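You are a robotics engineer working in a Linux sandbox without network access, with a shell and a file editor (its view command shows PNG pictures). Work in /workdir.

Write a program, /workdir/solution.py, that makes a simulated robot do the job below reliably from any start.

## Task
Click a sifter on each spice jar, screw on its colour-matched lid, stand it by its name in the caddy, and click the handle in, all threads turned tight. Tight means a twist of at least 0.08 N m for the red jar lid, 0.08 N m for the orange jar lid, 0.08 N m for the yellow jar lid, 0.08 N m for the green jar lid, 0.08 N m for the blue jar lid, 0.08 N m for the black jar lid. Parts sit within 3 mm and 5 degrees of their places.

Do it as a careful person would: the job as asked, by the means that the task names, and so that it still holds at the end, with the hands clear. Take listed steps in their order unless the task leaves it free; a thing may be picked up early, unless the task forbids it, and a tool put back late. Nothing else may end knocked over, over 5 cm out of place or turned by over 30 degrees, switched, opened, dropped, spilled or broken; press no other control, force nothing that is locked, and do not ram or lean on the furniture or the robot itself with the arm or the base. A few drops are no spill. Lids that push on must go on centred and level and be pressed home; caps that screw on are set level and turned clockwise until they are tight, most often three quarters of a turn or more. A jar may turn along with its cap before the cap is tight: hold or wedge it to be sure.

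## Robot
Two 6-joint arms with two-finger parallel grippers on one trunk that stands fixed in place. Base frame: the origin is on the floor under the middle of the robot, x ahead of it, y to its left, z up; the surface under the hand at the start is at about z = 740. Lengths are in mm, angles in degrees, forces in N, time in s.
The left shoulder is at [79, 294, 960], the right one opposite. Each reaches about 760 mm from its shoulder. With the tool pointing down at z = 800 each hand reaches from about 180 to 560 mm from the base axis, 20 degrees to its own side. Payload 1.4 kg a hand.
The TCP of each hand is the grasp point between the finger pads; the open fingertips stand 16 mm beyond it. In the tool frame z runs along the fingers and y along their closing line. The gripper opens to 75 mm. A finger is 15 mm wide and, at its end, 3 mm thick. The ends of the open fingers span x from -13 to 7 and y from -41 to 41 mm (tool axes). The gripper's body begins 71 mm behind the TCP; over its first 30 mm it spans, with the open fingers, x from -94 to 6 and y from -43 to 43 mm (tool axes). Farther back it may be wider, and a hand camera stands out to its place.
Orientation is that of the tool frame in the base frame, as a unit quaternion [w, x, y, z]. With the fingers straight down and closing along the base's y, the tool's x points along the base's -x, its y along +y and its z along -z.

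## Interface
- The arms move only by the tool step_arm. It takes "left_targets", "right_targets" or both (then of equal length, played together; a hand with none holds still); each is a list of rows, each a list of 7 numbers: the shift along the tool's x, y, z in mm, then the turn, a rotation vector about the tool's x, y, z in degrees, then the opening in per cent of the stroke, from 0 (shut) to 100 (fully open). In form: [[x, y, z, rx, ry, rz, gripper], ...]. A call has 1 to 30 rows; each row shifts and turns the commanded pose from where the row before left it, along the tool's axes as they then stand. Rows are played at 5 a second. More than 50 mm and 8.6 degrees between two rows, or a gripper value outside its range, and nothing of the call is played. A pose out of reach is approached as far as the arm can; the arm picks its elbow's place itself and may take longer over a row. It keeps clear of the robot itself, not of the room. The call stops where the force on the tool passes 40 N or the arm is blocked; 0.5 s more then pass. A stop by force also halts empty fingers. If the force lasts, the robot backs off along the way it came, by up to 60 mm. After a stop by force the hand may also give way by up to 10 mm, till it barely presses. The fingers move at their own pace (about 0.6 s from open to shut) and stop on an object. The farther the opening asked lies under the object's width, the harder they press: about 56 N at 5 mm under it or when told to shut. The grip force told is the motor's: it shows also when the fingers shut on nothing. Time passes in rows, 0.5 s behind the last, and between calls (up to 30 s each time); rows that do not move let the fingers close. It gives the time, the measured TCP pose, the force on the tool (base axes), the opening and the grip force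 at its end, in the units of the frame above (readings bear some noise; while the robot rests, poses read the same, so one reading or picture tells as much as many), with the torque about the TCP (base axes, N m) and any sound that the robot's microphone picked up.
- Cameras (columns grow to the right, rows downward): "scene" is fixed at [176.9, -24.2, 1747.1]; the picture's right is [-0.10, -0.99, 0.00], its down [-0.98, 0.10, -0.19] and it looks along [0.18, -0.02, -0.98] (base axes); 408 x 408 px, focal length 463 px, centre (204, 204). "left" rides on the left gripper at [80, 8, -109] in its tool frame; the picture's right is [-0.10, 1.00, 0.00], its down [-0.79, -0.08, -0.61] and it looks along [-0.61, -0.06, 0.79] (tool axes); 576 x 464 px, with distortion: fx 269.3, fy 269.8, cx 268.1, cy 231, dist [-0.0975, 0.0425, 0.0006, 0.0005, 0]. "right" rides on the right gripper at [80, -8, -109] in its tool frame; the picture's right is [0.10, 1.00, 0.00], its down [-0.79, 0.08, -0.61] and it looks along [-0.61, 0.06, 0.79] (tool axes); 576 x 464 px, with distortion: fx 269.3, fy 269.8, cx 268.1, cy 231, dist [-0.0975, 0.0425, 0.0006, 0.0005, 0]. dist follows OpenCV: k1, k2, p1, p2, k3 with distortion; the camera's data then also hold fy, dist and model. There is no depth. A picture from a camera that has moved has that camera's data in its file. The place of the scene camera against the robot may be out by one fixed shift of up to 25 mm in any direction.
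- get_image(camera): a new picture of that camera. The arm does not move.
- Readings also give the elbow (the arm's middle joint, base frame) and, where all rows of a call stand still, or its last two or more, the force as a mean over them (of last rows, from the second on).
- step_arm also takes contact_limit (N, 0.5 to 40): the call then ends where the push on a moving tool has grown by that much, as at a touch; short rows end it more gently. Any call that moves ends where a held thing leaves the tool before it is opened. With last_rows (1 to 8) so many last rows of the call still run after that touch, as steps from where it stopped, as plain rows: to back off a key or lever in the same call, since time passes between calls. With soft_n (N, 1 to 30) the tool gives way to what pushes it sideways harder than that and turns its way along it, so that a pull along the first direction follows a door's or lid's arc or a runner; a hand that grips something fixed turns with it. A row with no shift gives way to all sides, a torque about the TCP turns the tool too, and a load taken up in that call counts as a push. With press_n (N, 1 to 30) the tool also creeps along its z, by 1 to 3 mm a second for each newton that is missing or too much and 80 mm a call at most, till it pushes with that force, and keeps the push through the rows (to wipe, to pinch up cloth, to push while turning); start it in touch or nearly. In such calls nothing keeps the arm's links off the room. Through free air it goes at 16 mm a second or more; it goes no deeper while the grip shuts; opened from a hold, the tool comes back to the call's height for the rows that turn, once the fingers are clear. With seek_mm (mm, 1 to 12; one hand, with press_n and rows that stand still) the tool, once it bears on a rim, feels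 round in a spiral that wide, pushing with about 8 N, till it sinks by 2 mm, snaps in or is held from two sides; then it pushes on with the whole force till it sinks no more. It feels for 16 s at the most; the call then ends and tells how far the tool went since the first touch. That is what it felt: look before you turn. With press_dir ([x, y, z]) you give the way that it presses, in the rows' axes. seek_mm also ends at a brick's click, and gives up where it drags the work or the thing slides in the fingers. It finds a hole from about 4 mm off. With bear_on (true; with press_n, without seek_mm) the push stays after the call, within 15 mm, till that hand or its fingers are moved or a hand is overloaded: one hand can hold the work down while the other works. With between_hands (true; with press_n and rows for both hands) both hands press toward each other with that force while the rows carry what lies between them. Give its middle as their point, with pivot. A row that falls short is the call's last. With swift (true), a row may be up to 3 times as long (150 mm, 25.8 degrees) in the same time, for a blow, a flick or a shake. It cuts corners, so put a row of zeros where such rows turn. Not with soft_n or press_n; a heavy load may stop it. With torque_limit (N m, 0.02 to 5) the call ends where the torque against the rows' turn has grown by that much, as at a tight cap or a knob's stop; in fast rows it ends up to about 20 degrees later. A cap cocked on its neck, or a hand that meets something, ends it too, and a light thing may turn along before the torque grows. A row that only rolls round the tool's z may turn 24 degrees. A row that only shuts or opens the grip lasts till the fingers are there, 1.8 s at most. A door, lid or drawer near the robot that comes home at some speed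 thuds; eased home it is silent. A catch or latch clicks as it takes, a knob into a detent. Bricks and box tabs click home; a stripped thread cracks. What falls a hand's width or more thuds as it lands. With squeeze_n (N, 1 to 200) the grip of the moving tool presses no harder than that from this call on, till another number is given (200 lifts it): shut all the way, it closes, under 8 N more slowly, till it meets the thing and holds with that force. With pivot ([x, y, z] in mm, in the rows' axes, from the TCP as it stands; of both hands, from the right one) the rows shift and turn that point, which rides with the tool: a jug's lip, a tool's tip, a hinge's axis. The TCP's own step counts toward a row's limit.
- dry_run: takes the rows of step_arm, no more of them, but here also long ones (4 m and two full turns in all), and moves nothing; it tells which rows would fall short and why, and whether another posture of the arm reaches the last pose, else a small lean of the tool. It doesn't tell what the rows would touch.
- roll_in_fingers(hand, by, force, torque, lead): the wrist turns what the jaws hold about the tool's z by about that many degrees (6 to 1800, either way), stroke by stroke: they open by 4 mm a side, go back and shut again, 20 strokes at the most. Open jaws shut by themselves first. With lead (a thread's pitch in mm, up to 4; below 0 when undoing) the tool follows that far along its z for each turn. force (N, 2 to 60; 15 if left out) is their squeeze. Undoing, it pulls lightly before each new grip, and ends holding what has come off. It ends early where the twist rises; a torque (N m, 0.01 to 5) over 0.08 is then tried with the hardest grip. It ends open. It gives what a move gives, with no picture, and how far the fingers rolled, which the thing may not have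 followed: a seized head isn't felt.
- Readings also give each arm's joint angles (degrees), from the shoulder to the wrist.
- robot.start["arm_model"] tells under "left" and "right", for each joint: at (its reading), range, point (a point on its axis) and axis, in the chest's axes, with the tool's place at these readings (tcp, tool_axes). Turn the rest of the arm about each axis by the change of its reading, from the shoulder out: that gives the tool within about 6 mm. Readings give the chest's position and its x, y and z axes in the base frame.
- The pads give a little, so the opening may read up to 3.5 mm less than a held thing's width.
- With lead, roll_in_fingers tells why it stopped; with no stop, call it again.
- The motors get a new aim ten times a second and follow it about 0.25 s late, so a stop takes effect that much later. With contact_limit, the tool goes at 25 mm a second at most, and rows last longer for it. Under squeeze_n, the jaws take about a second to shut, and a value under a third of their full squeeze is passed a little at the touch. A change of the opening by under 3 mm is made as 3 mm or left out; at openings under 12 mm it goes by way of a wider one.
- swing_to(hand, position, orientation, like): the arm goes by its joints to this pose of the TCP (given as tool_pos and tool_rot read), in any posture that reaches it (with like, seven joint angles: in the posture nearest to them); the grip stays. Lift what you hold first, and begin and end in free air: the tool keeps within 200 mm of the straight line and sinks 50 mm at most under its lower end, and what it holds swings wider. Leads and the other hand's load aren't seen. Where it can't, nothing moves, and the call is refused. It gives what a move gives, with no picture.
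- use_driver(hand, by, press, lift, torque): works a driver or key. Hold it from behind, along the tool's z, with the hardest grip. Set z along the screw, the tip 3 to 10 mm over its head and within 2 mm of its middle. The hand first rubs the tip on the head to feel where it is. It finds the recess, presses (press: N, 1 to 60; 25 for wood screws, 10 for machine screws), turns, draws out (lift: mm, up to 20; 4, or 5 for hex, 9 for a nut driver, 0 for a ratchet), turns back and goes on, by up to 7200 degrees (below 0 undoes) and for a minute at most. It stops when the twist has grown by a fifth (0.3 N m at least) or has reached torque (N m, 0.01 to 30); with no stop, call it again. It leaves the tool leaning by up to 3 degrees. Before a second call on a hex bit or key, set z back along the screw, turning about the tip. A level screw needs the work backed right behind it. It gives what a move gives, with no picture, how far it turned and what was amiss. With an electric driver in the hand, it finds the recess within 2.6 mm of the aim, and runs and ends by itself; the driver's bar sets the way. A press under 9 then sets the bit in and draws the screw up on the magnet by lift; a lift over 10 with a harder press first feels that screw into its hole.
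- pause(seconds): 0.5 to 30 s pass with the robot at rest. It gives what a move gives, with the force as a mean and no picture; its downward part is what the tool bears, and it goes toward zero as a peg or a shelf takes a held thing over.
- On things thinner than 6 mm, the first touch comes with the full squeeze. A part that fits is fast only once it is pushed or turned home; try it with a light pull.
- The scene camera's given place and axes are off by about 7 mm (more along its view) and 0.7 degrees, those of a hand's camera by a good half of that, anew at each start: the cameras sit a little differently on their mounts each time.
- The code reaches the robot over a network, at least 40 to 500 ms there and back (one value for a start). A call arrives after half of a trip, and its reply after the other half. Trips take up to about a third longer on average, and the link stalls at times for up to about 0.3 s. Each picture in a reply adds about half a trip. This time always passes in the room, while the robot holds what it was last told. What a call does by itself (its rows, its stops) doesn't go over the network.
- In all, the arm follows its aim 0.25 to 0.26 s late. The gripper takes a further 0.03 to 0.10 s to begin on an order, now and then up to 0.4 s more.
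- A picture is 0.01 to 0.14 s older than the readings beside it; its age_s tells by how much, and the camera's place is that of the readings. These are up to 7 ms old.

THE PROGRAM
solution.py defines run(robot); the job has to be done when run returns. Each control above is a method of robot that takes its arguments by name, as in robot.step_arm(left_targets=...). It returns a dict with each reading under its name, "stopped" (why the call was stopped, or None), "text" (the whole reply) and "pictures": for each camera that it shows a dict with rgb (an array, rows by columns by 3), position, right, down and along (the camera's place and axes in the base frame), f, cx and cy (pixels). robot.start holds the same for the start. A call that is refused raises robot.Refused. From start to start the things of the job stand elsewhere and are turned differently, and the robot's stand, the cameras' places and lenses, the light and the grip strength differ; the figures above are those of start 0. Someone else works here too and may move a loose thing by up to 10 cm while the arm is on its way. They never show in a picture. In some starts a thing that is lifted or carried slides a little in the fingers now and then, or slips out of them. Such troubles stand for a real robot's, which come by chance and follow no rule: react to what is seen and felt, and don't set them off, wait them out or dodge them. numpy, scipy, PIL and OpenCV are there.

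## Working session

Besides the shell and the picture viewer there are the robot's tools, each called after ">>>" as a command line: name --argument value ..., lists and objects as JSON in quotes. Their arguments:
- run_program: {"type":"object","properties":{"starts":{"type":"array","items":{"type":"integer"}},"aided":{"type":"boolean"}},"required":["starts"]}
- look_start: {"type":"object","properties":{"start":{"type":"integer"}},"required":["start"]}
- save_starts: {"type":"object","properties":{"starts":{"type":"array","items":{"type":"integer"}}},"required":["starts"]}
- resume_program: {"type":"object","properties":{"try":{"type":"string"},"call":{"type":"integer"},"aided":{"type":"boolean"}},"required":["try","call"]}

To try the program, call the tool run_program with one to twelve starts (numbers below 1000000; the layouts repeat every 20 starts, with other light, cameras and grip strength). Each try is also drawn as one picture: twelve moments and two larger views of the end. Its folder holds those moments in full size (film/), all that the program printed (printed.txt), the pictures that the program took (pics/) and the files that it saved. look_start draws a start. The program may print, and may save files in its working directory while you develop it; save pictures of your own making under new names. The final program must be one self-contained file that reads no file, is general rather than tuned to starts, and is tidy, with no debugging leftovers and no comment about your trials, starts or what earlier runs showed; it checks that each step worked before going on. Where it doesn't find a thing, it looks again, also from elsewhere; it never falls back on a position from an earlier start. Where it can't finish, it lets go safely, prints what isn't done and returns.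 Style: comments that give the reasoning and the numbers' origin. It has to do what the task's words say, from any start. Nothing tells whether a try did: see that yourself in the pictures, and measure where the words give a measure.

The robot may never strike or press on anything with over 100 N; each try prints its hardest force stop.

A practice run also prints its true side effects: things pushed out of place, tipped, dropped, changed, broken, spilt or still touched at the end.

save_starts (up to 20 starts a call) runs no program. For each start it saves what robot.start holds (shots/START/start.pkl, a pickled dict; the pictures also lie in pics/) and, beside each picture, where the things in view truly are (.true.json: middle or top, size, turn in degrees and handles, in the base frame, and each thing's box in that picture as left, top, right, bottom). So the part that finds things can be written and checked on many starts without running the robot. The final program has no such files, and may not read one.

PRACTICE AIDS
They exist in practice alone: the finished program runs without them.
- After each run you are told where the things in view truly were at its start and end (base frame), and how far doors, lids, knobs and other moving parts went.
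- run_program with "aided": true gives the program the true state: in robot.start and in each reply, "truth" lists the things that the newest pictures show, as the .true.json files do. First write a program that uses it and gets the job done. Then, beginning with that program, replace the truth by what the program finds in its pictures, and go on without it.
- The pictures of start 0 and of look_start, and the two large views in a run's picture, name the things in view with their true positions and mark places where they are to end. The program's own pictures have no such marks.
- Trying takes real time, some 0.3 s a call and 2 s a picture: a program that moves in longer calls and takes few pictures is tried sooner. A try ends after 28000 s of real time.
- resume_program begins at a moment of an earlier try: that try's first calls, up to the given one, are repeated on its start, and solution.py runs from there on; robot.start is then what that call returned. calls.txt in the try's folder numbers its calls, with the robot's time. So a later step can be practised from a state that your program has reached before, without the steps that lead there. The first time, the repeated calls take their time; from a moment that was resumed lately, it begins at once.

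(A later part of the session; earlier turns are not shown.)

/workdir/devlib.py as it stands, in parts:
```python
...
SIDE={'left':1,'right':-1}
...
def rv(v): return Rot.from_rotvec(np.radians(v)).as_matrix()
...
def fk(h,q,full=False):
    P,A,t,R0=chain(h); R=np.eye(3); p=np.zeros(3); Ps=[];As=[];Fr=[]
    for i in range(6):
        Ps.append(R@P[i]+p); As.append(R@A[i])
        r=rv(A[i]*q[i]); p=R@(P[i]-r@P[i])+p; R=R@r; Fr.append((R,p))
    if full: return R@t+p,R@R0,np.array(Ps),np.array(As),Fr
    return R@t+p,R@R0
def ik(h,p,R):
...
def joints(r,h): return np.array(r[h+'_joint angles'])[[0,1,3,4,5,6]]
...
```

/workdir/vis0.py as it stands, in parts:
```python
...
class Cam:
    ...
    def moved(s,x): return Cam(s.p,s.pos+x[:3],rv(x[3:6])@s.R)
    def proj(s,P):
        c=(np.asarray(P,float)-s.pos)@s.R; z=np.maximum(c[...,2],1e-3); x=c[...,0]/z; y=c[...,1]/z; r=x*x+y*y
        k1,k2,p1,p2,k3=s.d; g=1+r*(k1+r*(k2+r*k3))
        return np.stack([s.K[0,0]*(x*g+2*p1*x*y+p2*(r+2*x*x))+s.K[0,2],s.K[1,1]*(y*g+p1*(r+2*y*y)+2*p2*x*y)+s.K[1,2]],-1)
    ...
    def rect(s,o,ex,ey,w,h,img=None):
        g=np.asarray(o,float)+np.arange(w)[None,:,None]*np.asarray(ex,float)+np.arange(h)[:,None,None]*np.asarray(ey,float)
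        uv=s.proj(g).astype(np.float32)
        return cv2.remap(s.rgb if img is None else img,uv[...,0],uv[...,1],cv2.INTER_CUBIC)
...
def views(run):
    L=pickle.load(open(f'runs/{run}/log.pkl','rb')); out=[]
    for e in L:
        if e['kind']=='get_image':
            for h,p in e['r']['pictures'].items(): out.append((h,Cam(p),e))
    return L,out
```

View /workdir/v/b.png

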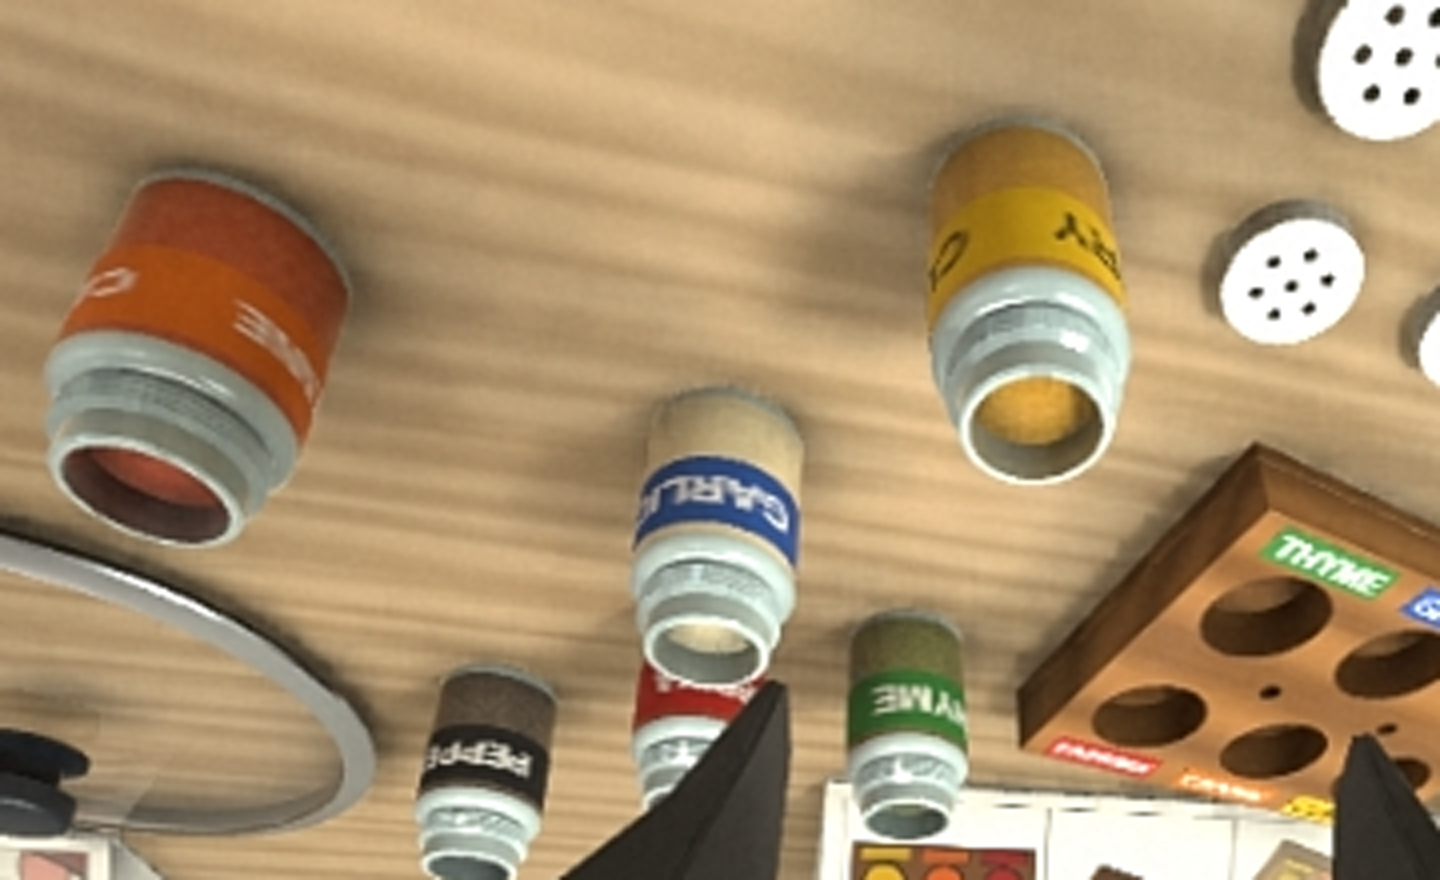

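```bash
cd /workdir; cat >> vis0.py <<'E'

def edges(c,P,Tn,rng,img=None):
    """P: 3D points, Tn: 3D tangents. returns edge px, normal, strength"""
    if img is None:
        if not hasattr(c,'f32'): c.f32=cv2.GaussianBlur(c.rgb.astype(np.float32),(0,0),0.6)
        img=c.f32
    uv=c.proj(P); t=c.proj(P+Tn*0.1)-uv; t/=np.linalg.norm(t,axis=1)[:,None]+1e-12; n=np.c_[t[:,1],-t[:,0]]
    o=np.arange(-rng-1,rng+1.01,0.5)
    g=(uv[:,None]+o[None,:,None]*n[:,None]).astype(np.float32)
    pr=cv2.remap(img,g[...,0],g[...,1],cv2.INTER_LINEAR,borderMode=cv2.BORDER_REPLICATE)
    d=np.linalg.norm(pr[:,2:]-pr[:,:-2],axis=2); o=o[1:-1]
    k=np.argmax((d*np.exp(-0.5*(o/rng)**2))[:,1:-1],1)+1; i=np.arange(len(k))
    a,b,cc=d[i,k-1],d[i,k],d[i,k+1]; pk=(b>=a)&(b>=cc)
    off=o[k]+0.5*np.clip(0.5*(a-cc)/np.minimum(a-2*b+cc,-1e-6),-1,1)
    H,W=img.shape[:2]; ok=pk&(uv[:,0]>rng+2)&(uv[:,0]<W-rng-3)&(uv[:,1]>rng+2)&(uv[:,1]<H-rng-3)&(((P-c.pos)@c.R[:,2])>30)
    return uv+off[:,None]*n,n,b*ok
def circle(x,y,z,r,n=32,a0=0,a1=2*np.pi):
    a=a0+(a1-a0)*(np.arange(n)+.5)/n
    return np.c_[x+r*np.cos(a),y+r*np.sin(a),np.full(n,float(z))],np.c_[-np.sin(a),np.cos(a),np.zeros(n)]
def facing(c,x,y,r):
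    d=c.pos[:2]-[x,y]; D=np.linalg.norm(d); return np.arctan2(d[1],d[0]),(np.arccos(r/D) if D>r else 0)
def gmask(c,h):
    m=np.zeros(c.rgb.shape[:2],np.uint8)
    dx=0 if h=='left' else -35
    cv2.fillPoly(m,[np.array([[200+dx*.3,180],[225+dx*.3,200],[220+dx*.3,340],[270,320],[335,320],[325,180],[355,180],[490+dx*.5,320],[450,464],[100,464],[80+dx,325]],np.int32)],1)
    return m
CADDY=dict(px=64,py=34,r=24,hx=32,hr=3.5)
def model(c,things,caddy=True):
    out=[]
    for i,t in enumerate(things):
        x,y=t['centre'][:2]; nm=t['name']
        if nm=='sifter': out.append((i,'top')+circle(x,y,749,19,24))
        elif 'lid' in nm:
            a,w=facing(c,x,y,23); out.append((i,'top')+circle(x,y,762,23,24,a+w,a+2*np.pi-w))
            if w>0.5: out.append((i,'bot')+circle(x,y,740,23,12,a-w*.8,a+w*.8))
        elif 'caddy' in nm and caddy:
            R=rv([0,0,t['yaw']]); C=CADDY
            for u in (-1,0,1):
                for v in (-1,1):
                    p=R@[u*C['px'],v*C['py'],0]; out.append((i,'well')+circle(x+p[0],y+p[1],770,C['r'],20))
    return out
def fitpose(c0,h,things,x,caddy=False,rngs=(8,5,3,2,2)):
    gm=gmask(c0,h)
    c0.f32=cv2.GaussianBlur(c0.rgb.astype(np.float32),(0,0),0.6)
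    for rng in rngs:
        c=c0.moved(x); M=model(c,things,caddy); P=np.vstack([m[2] for m in M]); Tn=np.vstack([m[3] for m in M])
        e,n,w=edges(c,P,Tn,rng,c0.f32); ok=w>12; ei=e[ok].round().astype(int); ok[ok]=gm[ei[:,1],ei[:,0]]==0
        if ok.sum()<30: return None
        f=lambda x: np.r_[((c0.moved(x).proj(P[ok])-e[ok])*n[ok]).sum(1),x[:3]/100,x[3:]/20]
        r=least_squares(f,x,loss='cauchy',f_scale=max(.4,rng/6)); x=r.x
    return x,r,ok.sum()
E
cat > an3.py <<'E'
from vis0 import *
import sys,warnings; warnings.simplefilter('ignore')
def full_truth(L,V):
    T=[dict(t) for t in L[0]['r']['truth']]
    return T
def coarse(c,h,T,x0):
    g=cv2.GaussianBlur(c.rgb.astype(np.float32),(0,0),1.5)
    gx=cv2.Sobel(g,5,1,0); gy=cv2.Sobel(g,5,0,1); gm=cv2.dilate(gmask(c,h),np.ones((5,5)))
    gx[gm>0]=0; gy[gm>0]=0
    M=model(c,T,True); P=np.vstack([m[2] for m in M]); Tn=np.vstack([m[3] for m in M])
    uv=c.proj(P); t=c.proj(P+Tn*.1)-uv; t/=np.linalg.norm(t,axis=1)[:,None]; n=np.c_[t[:,1],-t[:,0]]
    best=(-1,)
    for yaw in (-4,-2,0,2,4):
        xs=np.array([[0,0,0,a,b,yaw] for a in np.arange(-6,6.1,.5) for b in np.arange(-6,6.1,.5)])
        U=np.array([c.moved(x).proj(P) for x in xs]).astype(np.float32)
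        s=np.minimum(np.linalg.norm(cv2.remap(gx,U[...,0],U[...,1],0)*n[None,:,:1]+cv2.remap(gy,U[...,0],U[...,1],0)*n[None,:,1:],axis=2),150).sum(1)
        k=s.argmax()
        if s[k]>best[0]: best=(s[k],xs[k].astype(float))
    return best[1]
if __name__=='__main__':
  for run in sys.argv[1:]:
    L,V=views(run); T=full_truth(L,V); res=[]
    for h,c,e in V:
        if h=='scene': continue
        o=fitpose(c,h,T,coarse(c,h,T,None),caddy=True)
        if o is None: continue
        x,r,n=o; inl=(abs(r.fun[:-6])<.7); sd=np.sqrt(np.diag(np.linalg.inv(r.jac.T@r.jac)))*.7
        res.append(dict(h=h,x=x,sd=sd,inl=inl.sum(),n=n,ei=e['n'],H=r.jac.T@r.jac/.5))
        if run==sys.argv[1]: print(h,e['n'],x.round(1),sd.round(1),inl.sum(),n)
    pickle.dump(res,open(f'runs/{run}/poses.pkl','wb'))
E
time python3 an3.py 004_start0 004_start11
```

```text
left 5 [-1.2 -2.3  3.6 -0.   3.3  1.7] [0.5 0.5 0.6 0.1 0.1 0.1] 119 151
left 7 [ 0.9 -1.8  6.8  1.2  2.9  2.3] [0.6 0.5 0.4 0.1 0.1 0.1] 217 250
left 9 [6.1 4.7 2.7 3.6 2.1 2.3] [1.3 1.7 0.9 0.3 0.2 0.1] 145 171
left 11 [ 0.4  7.1 -5.2  2.4  2.3  1.6] [1.2 1.5 1.  0.3 0.2 0.1] 123 141
left 13 [1.4 4.  2.6 2.6 1.  2.2] [0.8 1.1 0.6 0.2 0.1 0.1] 153 183
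left 15 [ 2.3  3.  -0.3  2.3  2.7  1.7] [1.5 1.6 1.  0.3 0.2 0.1] 131 170
left 17 [-4.1  3.3 -0.9  1.2  2.7  1.7] [1.  0.7 0.8 0.1 0.1 0.1] 166 199
left 19 [ 2.1  7.7 -3.3  1.8  2.3  1.5] [1.3 2.  1.5 0.4 0.3 0.2] 86 116
left 21 [ 1.9  2.5 -0.9  2.3  2.4  1.5] [1.3 2.  1.6 0.4 0.3 0.1] 73 109
left 23 [-2.3  1.   0.5  1.2  3.2  1.4] [0.8 0.8 0.6 0.1 0.1 0.1] 161 196
left 25 [-0.2  2.3  1.5  1.5  2.5  1.8] [0.5 0.5 0.4 0.1 0.1 0.1] 244 289
left 27 [ 2.5 -5.6  6.3  1.1  2.7  2.1] [1.1 1.  0.6 0.2 0.2 0.1] 154 185
left 29 [2.9 4.8 3.4 2.9 2.  2.1] [0.8 1.4 0.8 0.3 0.1 0.1] 128 162
left 31 [ 0.2 -1.6  1.3  1.4  3.   1.7] [1.3 1.3 2.  0.3 0.3 0.1] 102 123
left 33 [ 9.7 -5.4  6.8  1.5  4.1  2.3] [1.2 0.9 0.8 0.1 0.3 0.1] 98 134
left 35 [ 4.7 -5.   6.7  0.4  3.7  1.9] [1.  1.  0.9 0.1 0.2 0.1] 113 152
left 37 [-1.1  5.7 -2.8  1.1  3.4  1.7] [1.4 0.9 1.3 0.3 0.2 0.2] 65 98
left 39 [ 1.   9.6 -1.8  2.7  2.5  1.8] [0.6 0.6 0.9 0.2 0.1 0.1] 130 154
left 41 [-2.7  1.8  5.7  2.1  1.9  2.1] [1.1 1.4 1.2 0.3 0.2 0.1] 121 148
left 43 [ 1.4 -4.6  5.4  0.8  2.4  2.1] [1.4 0.9 0.8 0.1 0.2 0.1] 172 198
left 45 [4.4 1.  2.5 1.5 2.5 2.1] [0.6 0.6 0.4 0.1 0.2 0.1] 139 175
left 47 [ 3.8 -0.6 -0.8  0.7  3.5  1.2] [1.9 2.1 1.7 0.4 0.4 0.4] 43 76
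left 52 [ 1.5 -4.9  1.8  1.2  3.7  2.2] [1.5 2.2 2.2 0.4 0.4 0.4] 39 66
left 54 [ 2.9 -1.1  2.   0.6  4.   1.7] [1.7 2.2 2.2 0.4 0.4 0.4] 40 70
right 58 [ 1.1  3.3  0.3 -1.2  0.4 -1.7] [0.6 0.3 0.6 0.1 0.1 0.1] 206 250
right 60 [ 2.9  2.2  1.4 -1.8  0.5 -1.7] [0.9 0.7 0.7 0.1 0.2 0.1] 170 205
right 62 [ 0.5  4.1  1.4 -0.7  0.8 -1.8] [0.6 0.4 0.8 0.1 0.1 0.1] 241 269
right 64 [ 5.   2.5 -1.7 -1.4  0.2 -2. ] [0.7 0.8 0.7 0.1 0.1 0.1] 217 254
right 66 [-2.5  0.7 -2.  -0.9  0.1 -1.4] [0.6 0.3 0.5 0.1 0.1 0.1] 223 276
right 68 [ 3.   3.7 -1.8 -1.9  0.2 -1.6] [0.5 0.5 0.5 0.1 0.1 0.1] 198 236
right 70 [-3.6  2.7 -2.6 -0.4  1.4 -1.7] [0.9 0.4 0.9 0.1 0.1 0.1] 130 162
right 72 [-1.7  0.4 -2.  -1.  -0.1 -1.7] [0.5 0.3 0.6 0.1 0.1 0.1] 207 248
right 74 [-3.2 -2.4 -3.9 -0.9  0.5 -1.7] [1.  0.6 0.6 0.1 0.2 0.1] 148 173
right 76 [-6.7  9.9  4.2 -2.8 -1.3 -1.6] [1.3 1.8 1.  0.4 0.2 0.1] 106 128
right 78 [-1.4 -1.7 -3.2 -0.7  0.4 -1.7] [0.6 0.4 0.5 0.1 0.1 0.1] 229 275
right 80 [ 0.6  3.2 -2.  -1.1  1.8 -1.5] [1.4 0.5 0.6 0.1 0.2 0.2] 84 111
right 82 [-2.  -1.1 -3.7 -0.7  0.5 -1.7] [0.7 0.3 0.5 0.1 0.1 0.1] 206 243
right 84 [ 9.9  2.  -3.9 -0.5  1.6 -1. ] [0.9 0.7 1.9 0.1 0.3 0.2] 82 109
right 86 [ 1.2  2.6 -2.1 -0.4  0.5 -1.6] [0.8 0.3 1.  0.1 0.1 0.1] 115 130
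right 88 [ 2.7  2.7  0.3 -1.3  0.5 -1.8] [0.8 0.5 0.8 0.1 0.2 0.1] 192 241
right 90 [ 4.1  0.5 -3.1 -0.5  1.4 -1.1] [1.1 0.8 1.1 0.2 0.2 0.2] 108 143
right 92 [-1.  -3.6 -0.5 -1.6 -0.1 -1.6] [1.5 1.2 0.9 0.3 0.3 0.1] 109 123
right 94 [ 5.2  4.2 -1.2 -1.5  0.5 -1.4] [0.9 0.7 0.6 0.1 0.2 0.1] 167 197
right 96 [ 5.2 -1.8 -4.3 -0.1  1.  -1.6] [1.1 1.3 0.9 0.2 0.2 0.1] 95 132
right 98 [ 1.5  2.4 -0.  -1.6  0.3 -1.9] [0.8 0.6 0.7 0.1 0.2 0.1] 148 188
right 100 [-1.4  2.  -1.1 -0.5  0.7 -1.6] [0.6 0.4 0.7 0.1 0.1 0.1] 175 228
right 105 [-1.2  2.1 -1.2 -0.5  0.8 -1.5] [0.6 0.4 0.9 0.1 0.1 0.1] 176 223
right 107 [-1.   1.3 -1.1 -0.4  0.8 -1.8] [0.6 0.4 0.8 0.1 0.1 0.1] 175 221
real	0m19.266s
user	0m19.161s
sys	0m0.961s
```

```bash
cd /workdir; cat > an4.py <<'E'
from vis0 import *
import warnings; warnings.simplefilter('ignore')
L,V=views('004_start0'); T=L[0]['r']['truth']; res=pickle.load(open('runs/004_start0/poses.pkl','rb'))
ims=[]
for ei in (9,100):
    h,c,e=[v for v in V if v[2]['n']==ei][0]; x=[r for r in res if r['ei']==ei][0]['x']
    x,r,n=fitpose(c,h,T,x,caddy=False,rngs=(3,2)); c=c.moved(x); R=rv([0,0,T[0]['yaw']]); o=np.array([*T[0]['centre'][:2],770])
    im=c.rect(o+R@[-115,95,0],R@[.25,0,0],R@[0,-.25,0],920,760)[:,:,::-1].copy()
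    for u in range(-110,111,10):
        for v in range(-90,91,10): cv2.circle(im,((u+115)*4,(95-v)*4),1+(u%50==0 and v%50==0),(255,255,0),-1)
    ims.append(im)
cv2.imwrite('v/a.png',np.hstack(ims))
E
python3 an4.py
```

```text
(no output)
```

View /workdir/v/a.png

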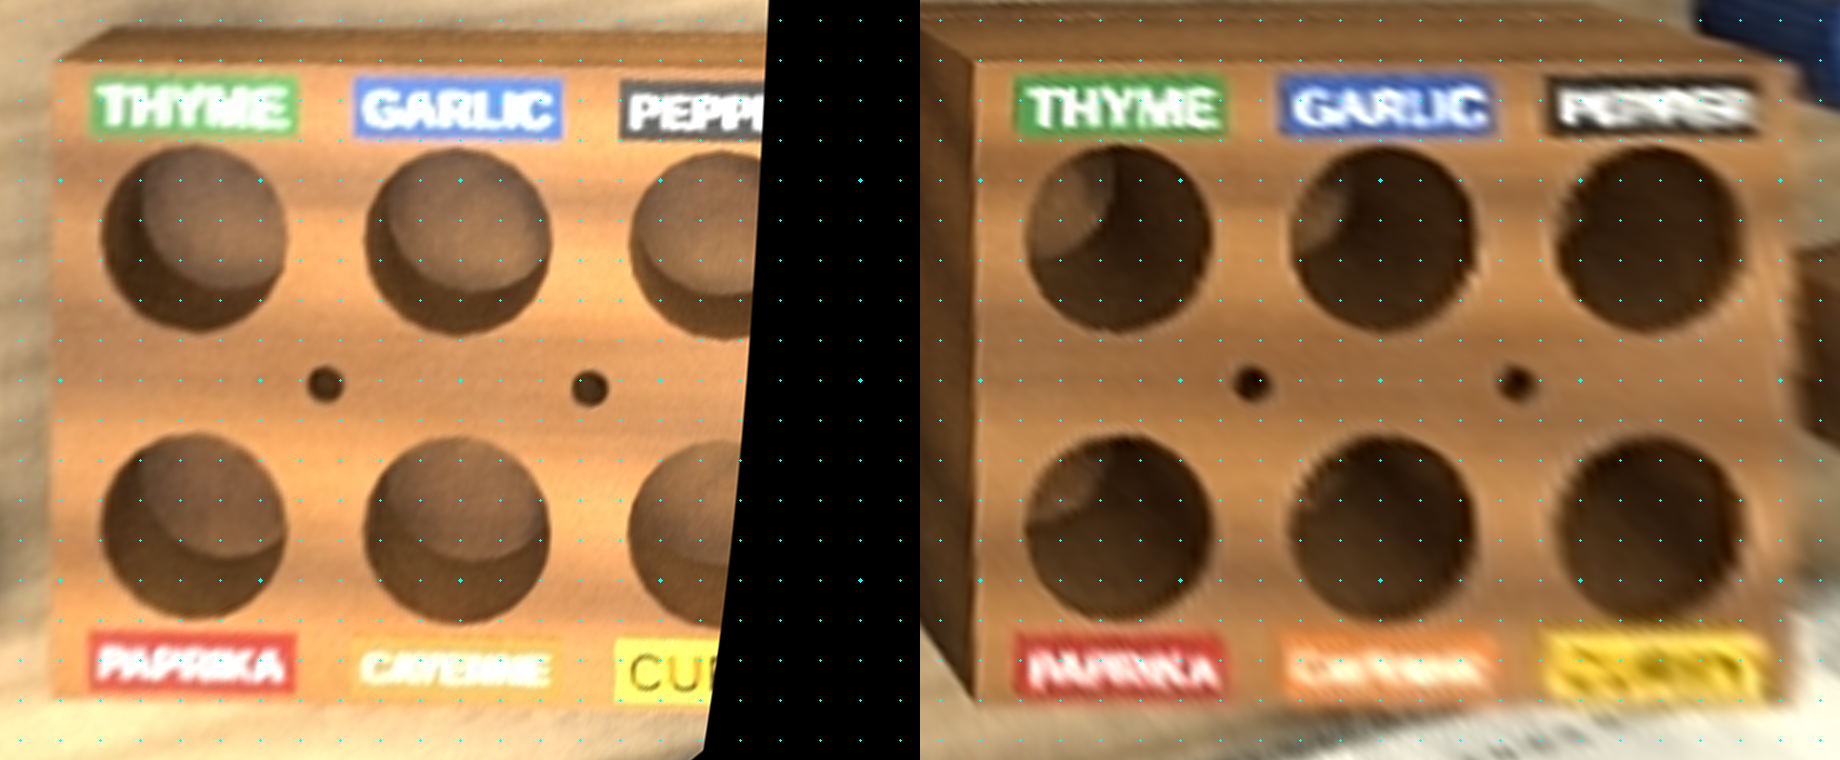

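```bash
cd /workdir; sed -i 's/CADDY=dict(px=64,py=34,r=24,hx=32,hr=3.5)/CADDY=dict(px=66,py=36,r=23.3,hx=33,hr=4.5)/' vis0.py
cat > an5.py <<'E'
# full bundle adjustment with free picture poses, truth priors on things
from vis0 import *
from an3 import coarse
import sys,warnings; warnings.simplefilter('ignore')
from scipy.sparse import lil_matrix
for run in sys.argv[1:]:
    L,V=views(run); T=L[0]['r']['truth']; V=[v for v in V if v[0]!='scene']
    X=[];VV=[]
    for h,c,e in V:
        o=fitpose(c,h,T,coarse(c,h,T,None),caddy=True)
        if o is not None: X.append(o[0]); VV.append((h,c,e))
    V=VV; X=np.array(X); nt=len(T); D=np.zeros((nt,3)); G=np.zeros(8)
    for it in range(3):
        obs=[]
        for k,(h,c0,e) in enumerate(V):
            c=c0.moved(X[k]); M=model(c,T,True)
            P=np.vstack([m[2] for m in M]); Tn=np.vstack([m[3] for m in M]); ids=np.concatenate([[m[0]]*len(m[2]) for m in M])
            kind=np.concatenate([[0 if T[m[0]]['name']=='sifter' else 3 if m[1]=='well' else 1 if m[1]=='top' else 2]*len(m[2]) for m in M])
            obs.append([P,Tn,ids,kind])
        C=np.array([t['centre'] for t in T])
        def place(P,Tn,ids,kind,D,G):
            d=P-C[ids]; a=np.radians(D[ids,2])*(kind==3)
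            Q=P+np.c_[D[ids,0]-a*d[:,1],D[ids,1]+a*d[:,0],G[4:8][kind]*(kind!=2)]+np.c_[Tn[:,1],-Tn[:,0],0*a]*G[kind][:,None]
            return Q
        for k,(h,c0,e) in enumerate(V):
            P,Tn,ids,kind=obs[k]; ee,n,w=edges(c0.moved(X[k]),place(P,Tn,ids,kind,D,G),Tn,2,c0.f32); ok=w>12; ei=ee[ok].round().astype(int); ok[ok]=gmask(c0,h)[ei[:,1],ei[:,0]]==0
            obs[k]=[a[ok] for a in (P,Tn,ids,kind,ee,n)]
        def res(k,x,D,G):
            P,Tn,ids,kind,ee,n=obs[k]; return ((V[k][1].moved(x).proj(place(P,Tn,ids,kind,D,G))-ee)*n).sum(1)
        for gn in range(4):
            N=6*len(V)+3*nt+8; H=np.zeros((N,N)); b=np.zeros(N); Hs=[]; rr=[]
            for k in range(len(V)):
                p=np.r_[X[k],D.ravel(),G]; f=lambda p:res(k,p[:6],p[6:-8].reshape(-1,3),p[-8:]); r=f(p)
                Jm=np.array([(f(p+1e-3*np.eye(len(p))[j])-r)/1e-3 for j in range(len(p))]).T; w=1/(1+(r/.4)**2)**2/.4**2
                ix=np.r_[6*k+np.arange(6),6*len(V)+np.arange(3*nt+8)]; h_=Jm.T@(Jm*w[:,None]); H[np.ix_(ix,ix)]+=h_; b[ix]+=Jm.T@(w*r); Hs.append(h_[:6,:6]); rr.append(r)
            pw=np.r_[np.tile([1e-3]*3+[1e-2]*3,len(V)),np.full(3*nt,1/.1**2),[1]*4,[100,100,100,100]]; p=np.r_[X.ravel(),D.ravel(),G]
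            p=p-np.linalg.solve(H+np.diag(pw),b+pw*p); X=p[:6*len(V)].reshape(-1,6); D=p[6*len(V):-8].reshape(-1,3); G=p[-8:]
    print(run,'G',G,'maxD',abs(D).max(),'mad',np.median(abs(np.concatenate(rr)))*1.48)
    pickle.dump([dict(h=V[k][0],x=X[k],H=Hs[k],ei=V[k][2]['n']) for k in range(len(V))],open(f'runs/{run}/poses.pkl','wb'))
E
time python3 an5.py 004_start0 004_start11
cat > an6.py <<'E'
from vis0 import *
import sys
def grav(h,q):
    p,R,P,A,Fr=fk(h,q,True); s=SIDE[h]
    com=[(1,[80,300*s,1092],1.47),(2,[40,300*s,1370],.98),(3,[20,300*s,1520],.47),(4,[20,300*s,1543],.4),(5,[20,230*s,1543],.7)]
    t=np.zeros(6)
    for j,c,m in com:
        c=Fr[j][0]@c+Fr[j][1]
        for i in range(j+1): t[i]+=A[i]@np.cross((c-P[i])/1000,[0,0,-9.81*m])
    return t
def load(run,h):
    L,V=views(run); res=[r for r in pickle.load(open(f'runs/{run}/poses.pkl','rb')) if r['h']==h]; out=[]
    for r in res:
        _,c,e=[v for v in V if v[2]['n']==r['ei']][0]; q=joints(e['last'],h); p,R,P,A,_=fk(h,q,True)
        Jq=np.array([np.r_[np.radians(np.cross(A[i],c.pos-P[i])),A[i]] for i in range(6)]).T
        Jm=np.zeros((6,6)); Jm[:3,:3]=R; Jm[3:,3:]=R
        qc=ik(h,*e['cmd'][h])
        out.append(dict(r,q=q,Jq=Jq,Jm=Jm,tau=grav(h,q),dq=q-qc,c=c,p=p,R=R))
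    return out
if __name__=='__main__':
  for run in sys.argv[1:]:
    for h in SIDE:
        D=load(run,h)
        for name in ('off','off+grav','off+grav+dq'):
            A=[];b=[]
            for d in D:
                M=[d['Jm'],d['Jq']]; pr=[3]*3+[.4]*3+[3]*6
                if 'grav' in name: M.append(d['Jq']*d['tau']); pr+=[1]*6
                if 'dq' in name: M.append(d['Jq']*np.tanh(d['dq']/.1)); pr+=[.5]*6
                W=np.linalg.cholesky(d['H']+1e-6*np.eye(6)).T; A.append(W@np.hstack(M)); b.append(W@d['x']); d['M']=np.hstack(M)
            A=np.vstack(A);b=np.concatenate(b); H=A.T@A/9+np.diag(1/np.array(pr)**2); x=np.linalg.solve(H,A.T@b/9)
            E=np.array([d['x']-d['M']@x for d in D])
            print(run,h,name,'chi',np.sqrt(np.mean((A@x-b)**2)).round(1),'med|E|',np.median(abs(E),0),'\n    mount',x[:6],'off',x[6:12],x[12:])
E
python3 an6.py 004_start0 004_start11
```

```text
004_start0 G [-0.19 -0.41 -0.47  0.01  0.22 -0.28  0.   -0.09] maxD 0.4577976893274045 mad 0.1476941603921134
004_start11 G [-0.18 -0.54 -0.7   0.01  0.   -0.23  0.   -0.04] maxD 0.3908617362253125 mad 0.16942784033167696
004_start0 left off chi 30.4 med|E| [2.11 1.99 1.82 0.31 0.17 0.33] 
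    mount [ 1.8  -2.81 -3.4   0.62  0.45 -0.79] off [-0.91  1.06 -0.6   1.61  0.53  0.63] []
004_start0 left off+grav chi 26.8 med|E| [1.07 1.63 1.53 0.44 0.26 0.27] 
    mount [ 3.05 -1.9   4.6   0.68  0.2  -0.7 ] off [-1.06  0.59 -1.91  2.76  0.33  0.58] [ 0.    0.01  0.02  1.22 -0.13  0.  ]
004_start0 left off+grav+dq chi 22.4 med|E| [1.17 1.78 1.18 0.4  0.19 0.25] 
    mount [ 1.16 -2.58  2.61  0.56  0.47 -0.49] off [-1.22  0.57 -1.27  2.11  0.2   0.71] [ 0.    0.01  0.01  1.13 -1.61  0.    0.25  0.31  0.25  0.03  0.21  0.12]
004_start0 right off chi 16.7 med|E| [0.41 1.14 0.87 0.14 0.3  0.09] 
    mount [-1.8   0.67  0.16 -0.06 -0.15  0.35] off [-0.09  0.85 -0.58  1.03  1.13  1.11] []
004_start0 right off+grav chi 15.3 med|E| [0.82 0.82 1.59 0.15 0.4  0.11] 
    mount [-0.79  0.75  4.17  0.08 -0.31  0.09] off [-0.13  0.58  0.45  1.67  1.04  1.36] [ 0.    0.02 -0.33  1.01  0.21 -0.  ]
004_start0 right off+grav+dq chi 12.6 med|E| [1.05 0.97 1.49 0.14 0.39 0.08] 
    mount [-0.95  0.68  4.33 -0.01 -0.36  0.23] off [-0.06  0.52  0.82  1.52  1.17  1.25] [ 0.    0.02 -0.38  1.21  0.36  0.    0.14  0.01 -0.02 -0.1   0.05  0.03]
004_start11 left off chi 24.5 med|E| [2.3  2.66 0.88 0.32 0.28 0.22] 
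    mount [0.1  1.66 0.87 0.47 0.08 0.48] off [ 0.81  0.93 -0.77  1.19  2.91 -3.14] []
004_start11 left off+grav chi 20.4 med|E| [1.   1.35 0.67 0.27 0.17 0.19] 
    mount [ 2.23  1.91  7.72  0.54 -0.27  0.2 ] off [ 0.69  1.51 -2.08  2.73  2.73 -3.48] [ 0.   -0.04 -0.11  1.3  -0.12 -0.  ]
004_start11 left off+grav+dq chi 14.7 med|E| [0.82 2.06 0.99 0.31 0.26 0.18] 
    mount [-0.78  1.27  4.98  0.57  0.26  0.12] off [ 0.5   1.16 -1.62  1.86  2.59 -3.73] [ 0.   -0.02 -0.03  1.02 -2.22 -0.    0.29  0.01  0.02  0.01  0.25  0.13]
004_start11 right off chi 17.8 med|E| [4.33 2.4  2.35 0.3  0.73 0.17] 
    mount [-1.84  2.57  0.12  0.53 -0.81  0.26] off [ 0.69  0.21  0.33 -2.45 -0.21 -0.3 ] []
004_start11 right off+grav chi 13.3 med|E| [3.   1.58 2.5  0.25 0.39 0.28] 
    mount [-8.4   2.65 -1.52  0.49  0.25  0.33] off [ 0.56 -2.7   2.68 -4.54 -0.32 -0.61] [ 0.    0.13  0.13 -0.46  0.74  0.  ]
004_start11 right off+grav+dq chi 11.9 med|E| [3.21 1.19 2.51 0.25 0.48 0.22] 
    mount [-8.92  2.48 -0.51  0.49  0.29  0.25] off [ 0.51 -2.9   2.39 -4.39 -0.39 -0.58] [ 0.    0.14  0.18 -0.51  0.93  0.    0.12  0.02  0.02  0.07  0.04 -0.02]
real	0m22.708s
user	0m28.154s
sys	0m0.770s
```

```bash
cd /workdir; cat > an7.py <<'E'
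from an6 import *
np.set_printoptions(precision=2,suppress=True,linewidth=220,formatter={'float':lambda v:f'{v:6.2f}'})
for run,h in (('004_start0','left'),('004_start11','right')):
    D=load(run,h)
    # mount from the part that joints cannot explain is unobservable per picture: use prior fit
    A=[];b=[]
    for d in D:
        M=np.hstack([d['Jm'],d['Jq']]); C=np.linalg.inv(d['H']+1e-6*np.eye(6))*4+d['Jq']@np.diag([.3,.3,.3,.3,.3,.3])**2@d['Jq'].T
        W=np.linalg.cholesky(np.linalg.inv(C)).T; A.append(W@M); b.append(W@d['x'])
    A=np.vstack(A);b=np.concatenate(b); x=np.linalg.solve(A.T@A+np.diag(1/np.array([3]*3+[.4]*3+[3]*6)**2),A.T@b); print(run,h,x)
    qp=D[0]['q']
    for d in D:
        e=np.linalg.solve(d['Jq'],d['x']-d['Jm']@x[:6]); Ji=np.linalg.inv(d['Jq']); sd=np.sqrt(np.diag(Ji@np.linalg.inv(d['H']+1e-6*np.eye(6))@Ji.T))*2
        print('q',d['q'].round().astype(int),''.join('+' if v>0 else '-' for v in d['q']-qp),'e',e,'sd%.2f'%sd.max(),'tau',d['tau'][1:5]); qp=d['q']
E
python3 an7.py
```

```text
004_start0 left [  0.92  -1.78  -0.60  -0.07   0.32   0.05  -1.01   1.43  -1.40   2.46  -0.10   1.04]
q [ 14  -2 130  15  81   5] ------ e [ -1.07   1.46  -1.46   2.33  -0.61   1.24] sd0.20 tau [  5.50   5.81   0.92   0.06]
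q [ 21  13 105  51  78   5] ++-+-- e [ -1.03   1.61  -2.08   2.82   0.09   1.39] sd0.20 tau [  7.38   5.50   0.30   0.10]
q [ 53  29  72  74  90 -52] ++-++- e [ -1.25   1.66  -1.47   2.63   0.40   1.24] sd0.66 tau [  9.57   5.45   0.12   0.00]
q [ 51  26  85  41  96 -45] --+-++ e [ -1.02   1.40  -0.94   2.48  -0.30   0.66] sd0.50 tau [  9.71   6.00   0.70  -0.04]
q [ 51  26  86  75  94 -36] --++-+ e [ -1.16   1.52  -1.32   2.05   0.59   1.15] sd0.39 tau [  8.81   5.11  -0.18  -0.03]
q [ 43  37  58  69  92 -28] -+---+ e [ -0.81   1.91  -2.40   3.18   0.14   1.07] sd0.74 tau [ 10.77   5.68   0.41  -0.01]
q [ 30 -14 125  40  81 -36] --+--- e [ -1.18   1.33  -0.66   1.82  -0.34   0.82] sd0.23 tau [  4.00   6.02   0.72   0.07]
q [ 56  14  95  38 103   7] ++--++ e [ -1.29   0.77   0.09   1.66  -0.25   0.53] sd0.54 tau [  8.17   6.13   0.81  -0.09]
q [ 54  25  82  46 101  27] -+-+-+ e [ -0.82   1.07  -0.48   2.02   0.19   0.79] sd0.63 tau [  9.58   6.00   0.66  -0.08]
q [ 29 -10 123  30  76  -3] --+--- e [ -1.18   1.55  -0.97   2.16  -0.52   0.72] sd0.27 tau [  4.73   6.16   0.89   0.10]
q [ 40  -4 123  35  95   9] ++++++ e [ -1.53   1.22  -0.71   1.83  -0.35   0.56] sd0.14 tau [  5.17   5.84   0.67  -0.04]
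q [20 25 79 68 89 13] -+-+-+ e [ -0.59   1.89  -2.76   3.06   0.03   1.51] sd0.40 tau [  9.11   5.57   0.23   0.01]
q [ 50  32  77  65  84 -10] ++---- e [ -1.30   1.61  -1.71   2.94   0.51   1.08] sd0.55 tau [  9.97   5.47   0.15   0.05]
q [ 26  25  84  45  95 -44] --+-+- e [ -0.72   1.51  -1.78   2.66  -0.45   1.28] sd0.70 tau [  9.55   6.00   0.67  -0.04]
q [25 34 81 52 80 36] -+-+-+ e [ -0.70   1.91  -2.79   3.39   0.18   1.33] sd0.40 tau [ 10.36   5.58   0.33   0.08]
q [ 20   6 117  30  88  37] --+-++ e [ -0.88   1.56  -1.59   2.40  -0.46   1.08] sd0.30 tau [  6.60   5.77   0.70   0.01]
q [ 29  31  83  34  78 -29] ++-+-- e [ -1.10   1.52  -1.93   3.12  -0.25   1.11] sd0.45 tau [ 10.41   6.08   0.82   0.08]
q [ 49   2 124  22  89 -52] +-+-+- e [ -1.80   1.24  -0.55   2.25  -0.62   0.33] sd0.26 tau [  6.04   5.74   0.79   0.01]
q [ 30  29  77  68  87 -50] -+-+-+ e [ -0.80   1.91  -2.65   3.18   0.05   1.29] sd0.48 tau [  9.60   5.51   0.17   0.02]
q [ 22   5 104  64  94  14] --+-++ e [ -0.66   1.60  -1.80   2.33  -0.06   1.43] sd0.29 tau [  6.27   5.53   0.20  -0.03]
q [ 40  21  99  46 105  29] ++--++ e [ -1.30   1.32  -1.41   2.39  -0.05   0.88] sd0.23 tau [  8.52   5.48   0.35  -0.12]
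q [ 24  22 100  25  72  17] -++--- e [ -0.72   1.52  -1.90   3.06  -0.08   1.21] sd0.55 tau [  9.10   5.90   0.82   0.13]
q [ 24  22 100  25  72  17] ------ e [ -0.73   1.54  -1.98   3.14  -0.09   1.25] sd0.55 tau [  9.10   5.90   0.82   0.13]
q [ 24  22 100  24  71  16] ------ e [ -0.79   1.54  -2.01   3.24  -0.23   1.12] sd0.57 tau [  9.11   5.91   0.82   0.13]
004_start11 right [ -4.89  -0.61   0.97  -0.19   0.01   0.07   1.63  -1.79   2.77  -4.05   1.22   0.66]
q [ 30  15 106  46  94  -1] ------ e [  1.18  -2.21   3.37  -4.41   0.80   0.52] sd0.23 tau [  7.64   5.41   0.32  -0.03]
q [46 27 79 65 81  7] ++-+-+ e [  1.56  -2.17   3.95  -5.28   1.25   0.98] sd0.34 tau [  9.45   5.58   0.24   0.07]
q [ 21 -19 132  39  87  11] --+-++ e [  1.77  -3.17   2.48  -2.94   1.34   0.74] sd0.34 tau [  3.22   6.00   0.72   0.02]
q [ 53  13  98  51 100  53] ++-+++ e [  1.75  -1.45   2.61  -3.90   1.37   0.96] sd0.28 tau [  7.66   5.80   0.49  -0.08]
q [ 52   5 121  30 101 -35] --+-+- e [  2.37  -1.26   2.12  -3.66   1.51   1.12] sd0.17 tau [  6.28   5.57   0.61  -0.08]
q [ 49  17 101  44  90  50] -+-+-+ e [  1.84  -1.52   2.77  -4.29   1.45   0.82] sd0.21 tau [  8.14   5.61   0.44  -0.00]
q [ 20  17  97  34  77 -57] ------ e [  1.14  -2.59   3.79  -4.65   0.91   0.20] sd0.56 tau [  8.54   6.05   0.79   0.09]
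q [ 54  13 110  38  99 -22] +-++++ e [  1.94  -1.16   2.31  -4.00   1.36   1.06] sd0.17 tau [  7.48   5.56   0.50  -0.07]
q [ 54  21  86  50  89 -52] -+-+-- e [  1.99  -1.51   2.99  -4.59   1.29   0.88] sd0.33 tau [  8.99   5.93   0.59   0.01]
q [ 42  23  97  54 106 -39] -+++++ e [  1.65  -1.84   3.36  -4.44   0.71   0.81] sd0.26 tau [  8.60   5.33   0.17  -0.13]
q [ 53   1 122  24 101 -49] +-+--- e [  2.18  -1.11   1.80  -3.43   1.77   0.98] sd0.17 tau [  6.01   5.85   0.80  -0.08]
q [ 40  34  85  24  82 -20] -+---+ e [  1.39  -1.62   3.08  -4.45   1.39   0.04] sd0.45 tau [ 10.81   6.11   0.93   0.05]
q [ 54   0 124  22  96 -43] +-+-+- e [  2.24  -1.13   1.76  -3.57   1.74   1.02] sd0.18 tau [  5.86   5.85   0.84  -0.04]
q [ 20  16 112  24  77  41] -+-+-+ e [  1.14  -2.54   3.81  -4.89   1.29   0.18] sd0.61 tau [  7.97   5.61   0.71   0.09]
q [ 28  12 109  34 108 -29] +--++- e [  0.93  -2.12   3.00  -3.91   0.78   0.19] sd0.54 tau [  7.53   5.71   0.61  -0.13]
q [38 14 96 54 93  9] ++-+-+ e [  1.40  -2.15   3.44  -4.61   1.10   0.73] sd0.25 tau [  7.77   5.70   0.39  -0.02]
q [37 20 98 25 84  8] -++--- e [  1.53  -1.92   3.00  -4.28   1.61   0.27] sd0.45 tau [  8.97   6.11   0.92   0.04]
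q [ 55  43  60  80  75 -60] ++-+-- e [  1.53  -2.75   5.79  -6.80   0.52   1.22] sd0.40 tau [ 11.09   5.26  -0.08   0.12]
q [36 23 81 73 96 37] --+-++ e [  1.54  -2.41   4.02  -4.69   0.70   0.73] sd0.50 tau [  8.73   5.43   0.09  -0.05]
q [ 42  32  69  47 101  17] ++--+- e [  0.91  -1.90   3.60  -4.49   0.93   0.09] sd1.09 tau [ 10.69   6.12   0.78  -0.08]
q [48 24 86 54 91  5] +-++-- e [  1.51  -1.56   3.03  -4.52   1.30   0.82] sd0.33 tau [  9.17   5.73   0.41  -0.01]
q [ 35 -11 134  22  92 -20] --+-+- e [  2.06  -2.26   2.25  -3.32   1.58   0.69] sd0.23 tau [  4.34   5.93   0.88  -0.02]
q [ 35 -11 134  22  92 -20] --+--- e [  2.08  -2.18   2.16  -3.28   1.55   0.71] sd0.22 tau [  4.33   5.92   0.87  -0.02]
q [ 35 -11 134  22  92 -20] --+--- e [  2.06  -2.15   2.16  -3.30   1.53   0.65] sd0.23 tau [  4.30   5.92   0.87  -0.02]
```

```bash
cd /workdir; cat > an8.py <<'E'
from an6 import *
from scipy.optimize import minimize
def feats(h,d,qp):
    q=d['q']; p,R,P,A,Fr=fk(h,q,True); c=d['c'].pos; Jq=d['Jq']
    tr=lambda M:np.vstack([M,np.zeros_like(M)])
    rot=lambda a,p:np.r_[np.radians(np.cross(a,c-p)),a]
    F={}
    F['mount_t']=d['Jm'][:,:3];F['mount_r']=d['Jm'][:,3:]
    F['off123']=Jq[:,:3];F['off456']=Jq[:,3:]
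    F['base_t']=tr(np.eye(3));F['base_r']=np.array([rot(a,P[0]) for a in np.eye(3)[:2]]).T
    F['link_t']=np.hstack([tr(Fr[i][0]) for i in range(5)])
    F['axis']=np.array([rot(a,P[i+1]) for i in range(5) for a in Fr[i][0].T]).T
    F['gain']=Jq*np.radians(q-[30,20,90,50,90,0])
    F['sin']=np.hstack([Jq*np.sin(np.radians(q)),Jq*np.cos(np.radians(q))])
    F['sin2']=np.hstack([Jq*np.sin(np.radians(2*q)),Jq*np.cos(np.radians(2*q))])
    F['flex23']=(Jq*d['tau'])[:,1:3];F['flex45']=(Jq*d['tau'])[:,3:5]
    F['sgntau']=(Jq*np.tanh(d['tau']/.1))[:,3:5]
    F['dq']=Jq*np.tanh(d['dq']/.1); F['dir']=Jq*qp
    return F
sets=[]
for run in sys.argv[1:]:
    for h in SIDE:
        D=load(run,h); qp=D[0]['q']; Fs=[]; s=np.zeros(6)
        for d in D:
            s=np.clip(s+(d['q']-qp)/1.,-1,1); qp=d['q']; Fs.append(feats(h,d,s))
        F={k:np.vstack([f[k] for f in Fs]) for k in Fs[0]}; K={k:v@v.T for k,v in F.items()}
        from scipy.linalg import block_diag
        K['meas']=block_diag(*[np.linalg.inv(d['H']+1e-4*np.eye(6)) for d in D])
        K['n123']=block_diag(*[d['Jq'][:,:3]@d['Jq'][:,:3].T for d in D]);K['n456']=block_diag(*[d['Jq'][:,3:]@d['Jq'][:,3:].T for d in D])
        sets.append((K,np.concatenate([d['x'] for d in D]),F,run,h))
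names=list(sets[0][0])
def nll(t):
    f=0;g=np.zeros(len(t))
    for K,y,*_ in sets:
        C=sum(np.exp(2*a)*K[n] for a,n in zip(t,names)); Ci=np.linalg.inv(C); al=Ci@y; f+=.5*y@al+.5*np.linalg.slogdet(C)[1]
        M=Ci-np.outer(al,al); g+=[np.exp(2*a)*(M*K[n]).sum() for a,n in zip(t,names)]
    return f,g
r=minimize(nll,np.zeros(len(names))-.5,jac=True,method='L-BFGS-B',bounds=[(-6,3)]*len(names))
print(r.fun,{n:round(float(np.exp(a)),3) for n,a in zip(names,r.x)})
for K,y,F,run,h in sets:
    al=np.linalg.solve(sum(np.exp(2*a)*K[n] for a,n in zip(r.x,names)),y); print(run,h)
    for a,n in zip(r.x,names):
        if n in F and a>-4: print('   ',n,np.exp(2*a)*F[n].T@al)
E
python3 an8.py 004_start0 004_start11
```

```text
-581.1685481968383 {'mount_t': 2.598, 'mount_r': 0.24, 'off123': 0.399, 'off456': 1.955, 'base_t': 6.041, 'base_r': 0.765, 'link_t': 0.003, 'axis': 0.002, 'gain': 0.002, 'sin': 0.002, 'sin2': 0.009, 'flex23': 0.041, 'flex45': 0.26, 'sgntau': 0.134, 'dq': 0.04, 'dir': 0.045, 'meas': 1.026, 'n123': 0.032, 'n456': 0.022}
004_start0 left
    mount_t [ 1.12 -1.84 -1.9 ]
    mount_r [-0.06  0.18  0.  ]
    off123 [-0.25  0.53  0.23]
    off456 [ 1.97 -0.68  2.06]
    base_t [11.78  1.68 -1.99]
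    base_r [ 0.23 -1.38]
    flex23 [0.05 0.03]
    flex45 [0.29 0.1 ]
    sgntau [0.2  0.11]
    dq [ 0.09  0.04  0.01 -0.01  0.02  0.02]
    dir [-0.06 -0.01  0.01 -0.02 -0.05 -0.02]
004_start0 right
    mount_t [-2.4   1.52  1.59]
    mount_r [ 0.33 -0.17  0.01]
    off123 [ 0.3   0.26 -0.04]
    off456 [1.01 0.79 1.85]
    base_t [ 5.05 -0.36 -2.24]
    base_r [ 0.13 -0.81]
    flex23 [0.04 0.02]
    flex45 [0.24 0.  ]
    sgntau [0.14 0.13]
    dq [0.05 0.05 0.02 0.01 0.03 0.02]
    dir [-0.09 -0.   -0.   -0.   -0.03 -0.01]
004_start11 left
    mount_t [-0.44  1.7   1.47]
    mount_r [ 0.43 -0.28  0.02]
    off123 [ 0.84  0.54 -0.02]
    off456 [ 1.88  2.24 -3.46]
    base_t [ 8.28 -3.99 -3.16]
    base_r [ 0.02 -1.16]
    flex23 [ 0.05 -0.  ]
    flex45 [0.23 0.03]
    sgntau [0.13 0.12]
    dq [ 0.08  0.02  0.   -0.01  0.01 -0.02]
    dir [-0.11 -0.03 -0.01 -0.03 -0.05 -0.04]
004_start11 right
    mount_t [-5.72 -0.62  4.71]
    mount_r [-0.08 -0.16  0.02]
    off123 [0.04 0.21 0.31]
    off456 [-3.34  0.04 -0.5 ]
    base_t [-12.86  -0.49   0.4 ]
    base_r [-0.08 -0.82]
    flex23 [ 0.03 -0.02]
    flex45 [ 0.27 -0.06]
    sgntau [0.02 0.11]
    dq [0.08 0.02 0.02 0.   0.04 0.02]
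    dir [-0.07 -0.01 -0.01 -0.01 -0.03 -0.01]
```

```bash
cd /workdir
cat > an9.py <<'E'
from vis0 import *
L,V=views('004_start0'); res=pickle.load(open('runs/004_start0/poses.pkl','rb'))
def cam(ei):
    h,c,e=[v for v in V if v[2]['n']==ei][0]; return c.moved([r for r in res if r['ei']==ei][0]['x'])
ims=[]
for ei in (5,52,35,41):
    c=cam(ei)
    im=c.rect([680,300,760],[0,-.5,0],[-.5,0,0],440,320)[:,:,::-1].copy()
    for u in range(0,440,20):
        for v in range(0,320,20): cv2.circle(im,(u,v),1+(u%100==0 and v%100==0),(255,255,0),-1)
    ims.append(im)
cv2.imwrite('v/a.png',np.vstack([np.hstack(ims[:2]),np.hstack(ims[2:])]))
E
python3 an9.py
```

```text
(no output)
```

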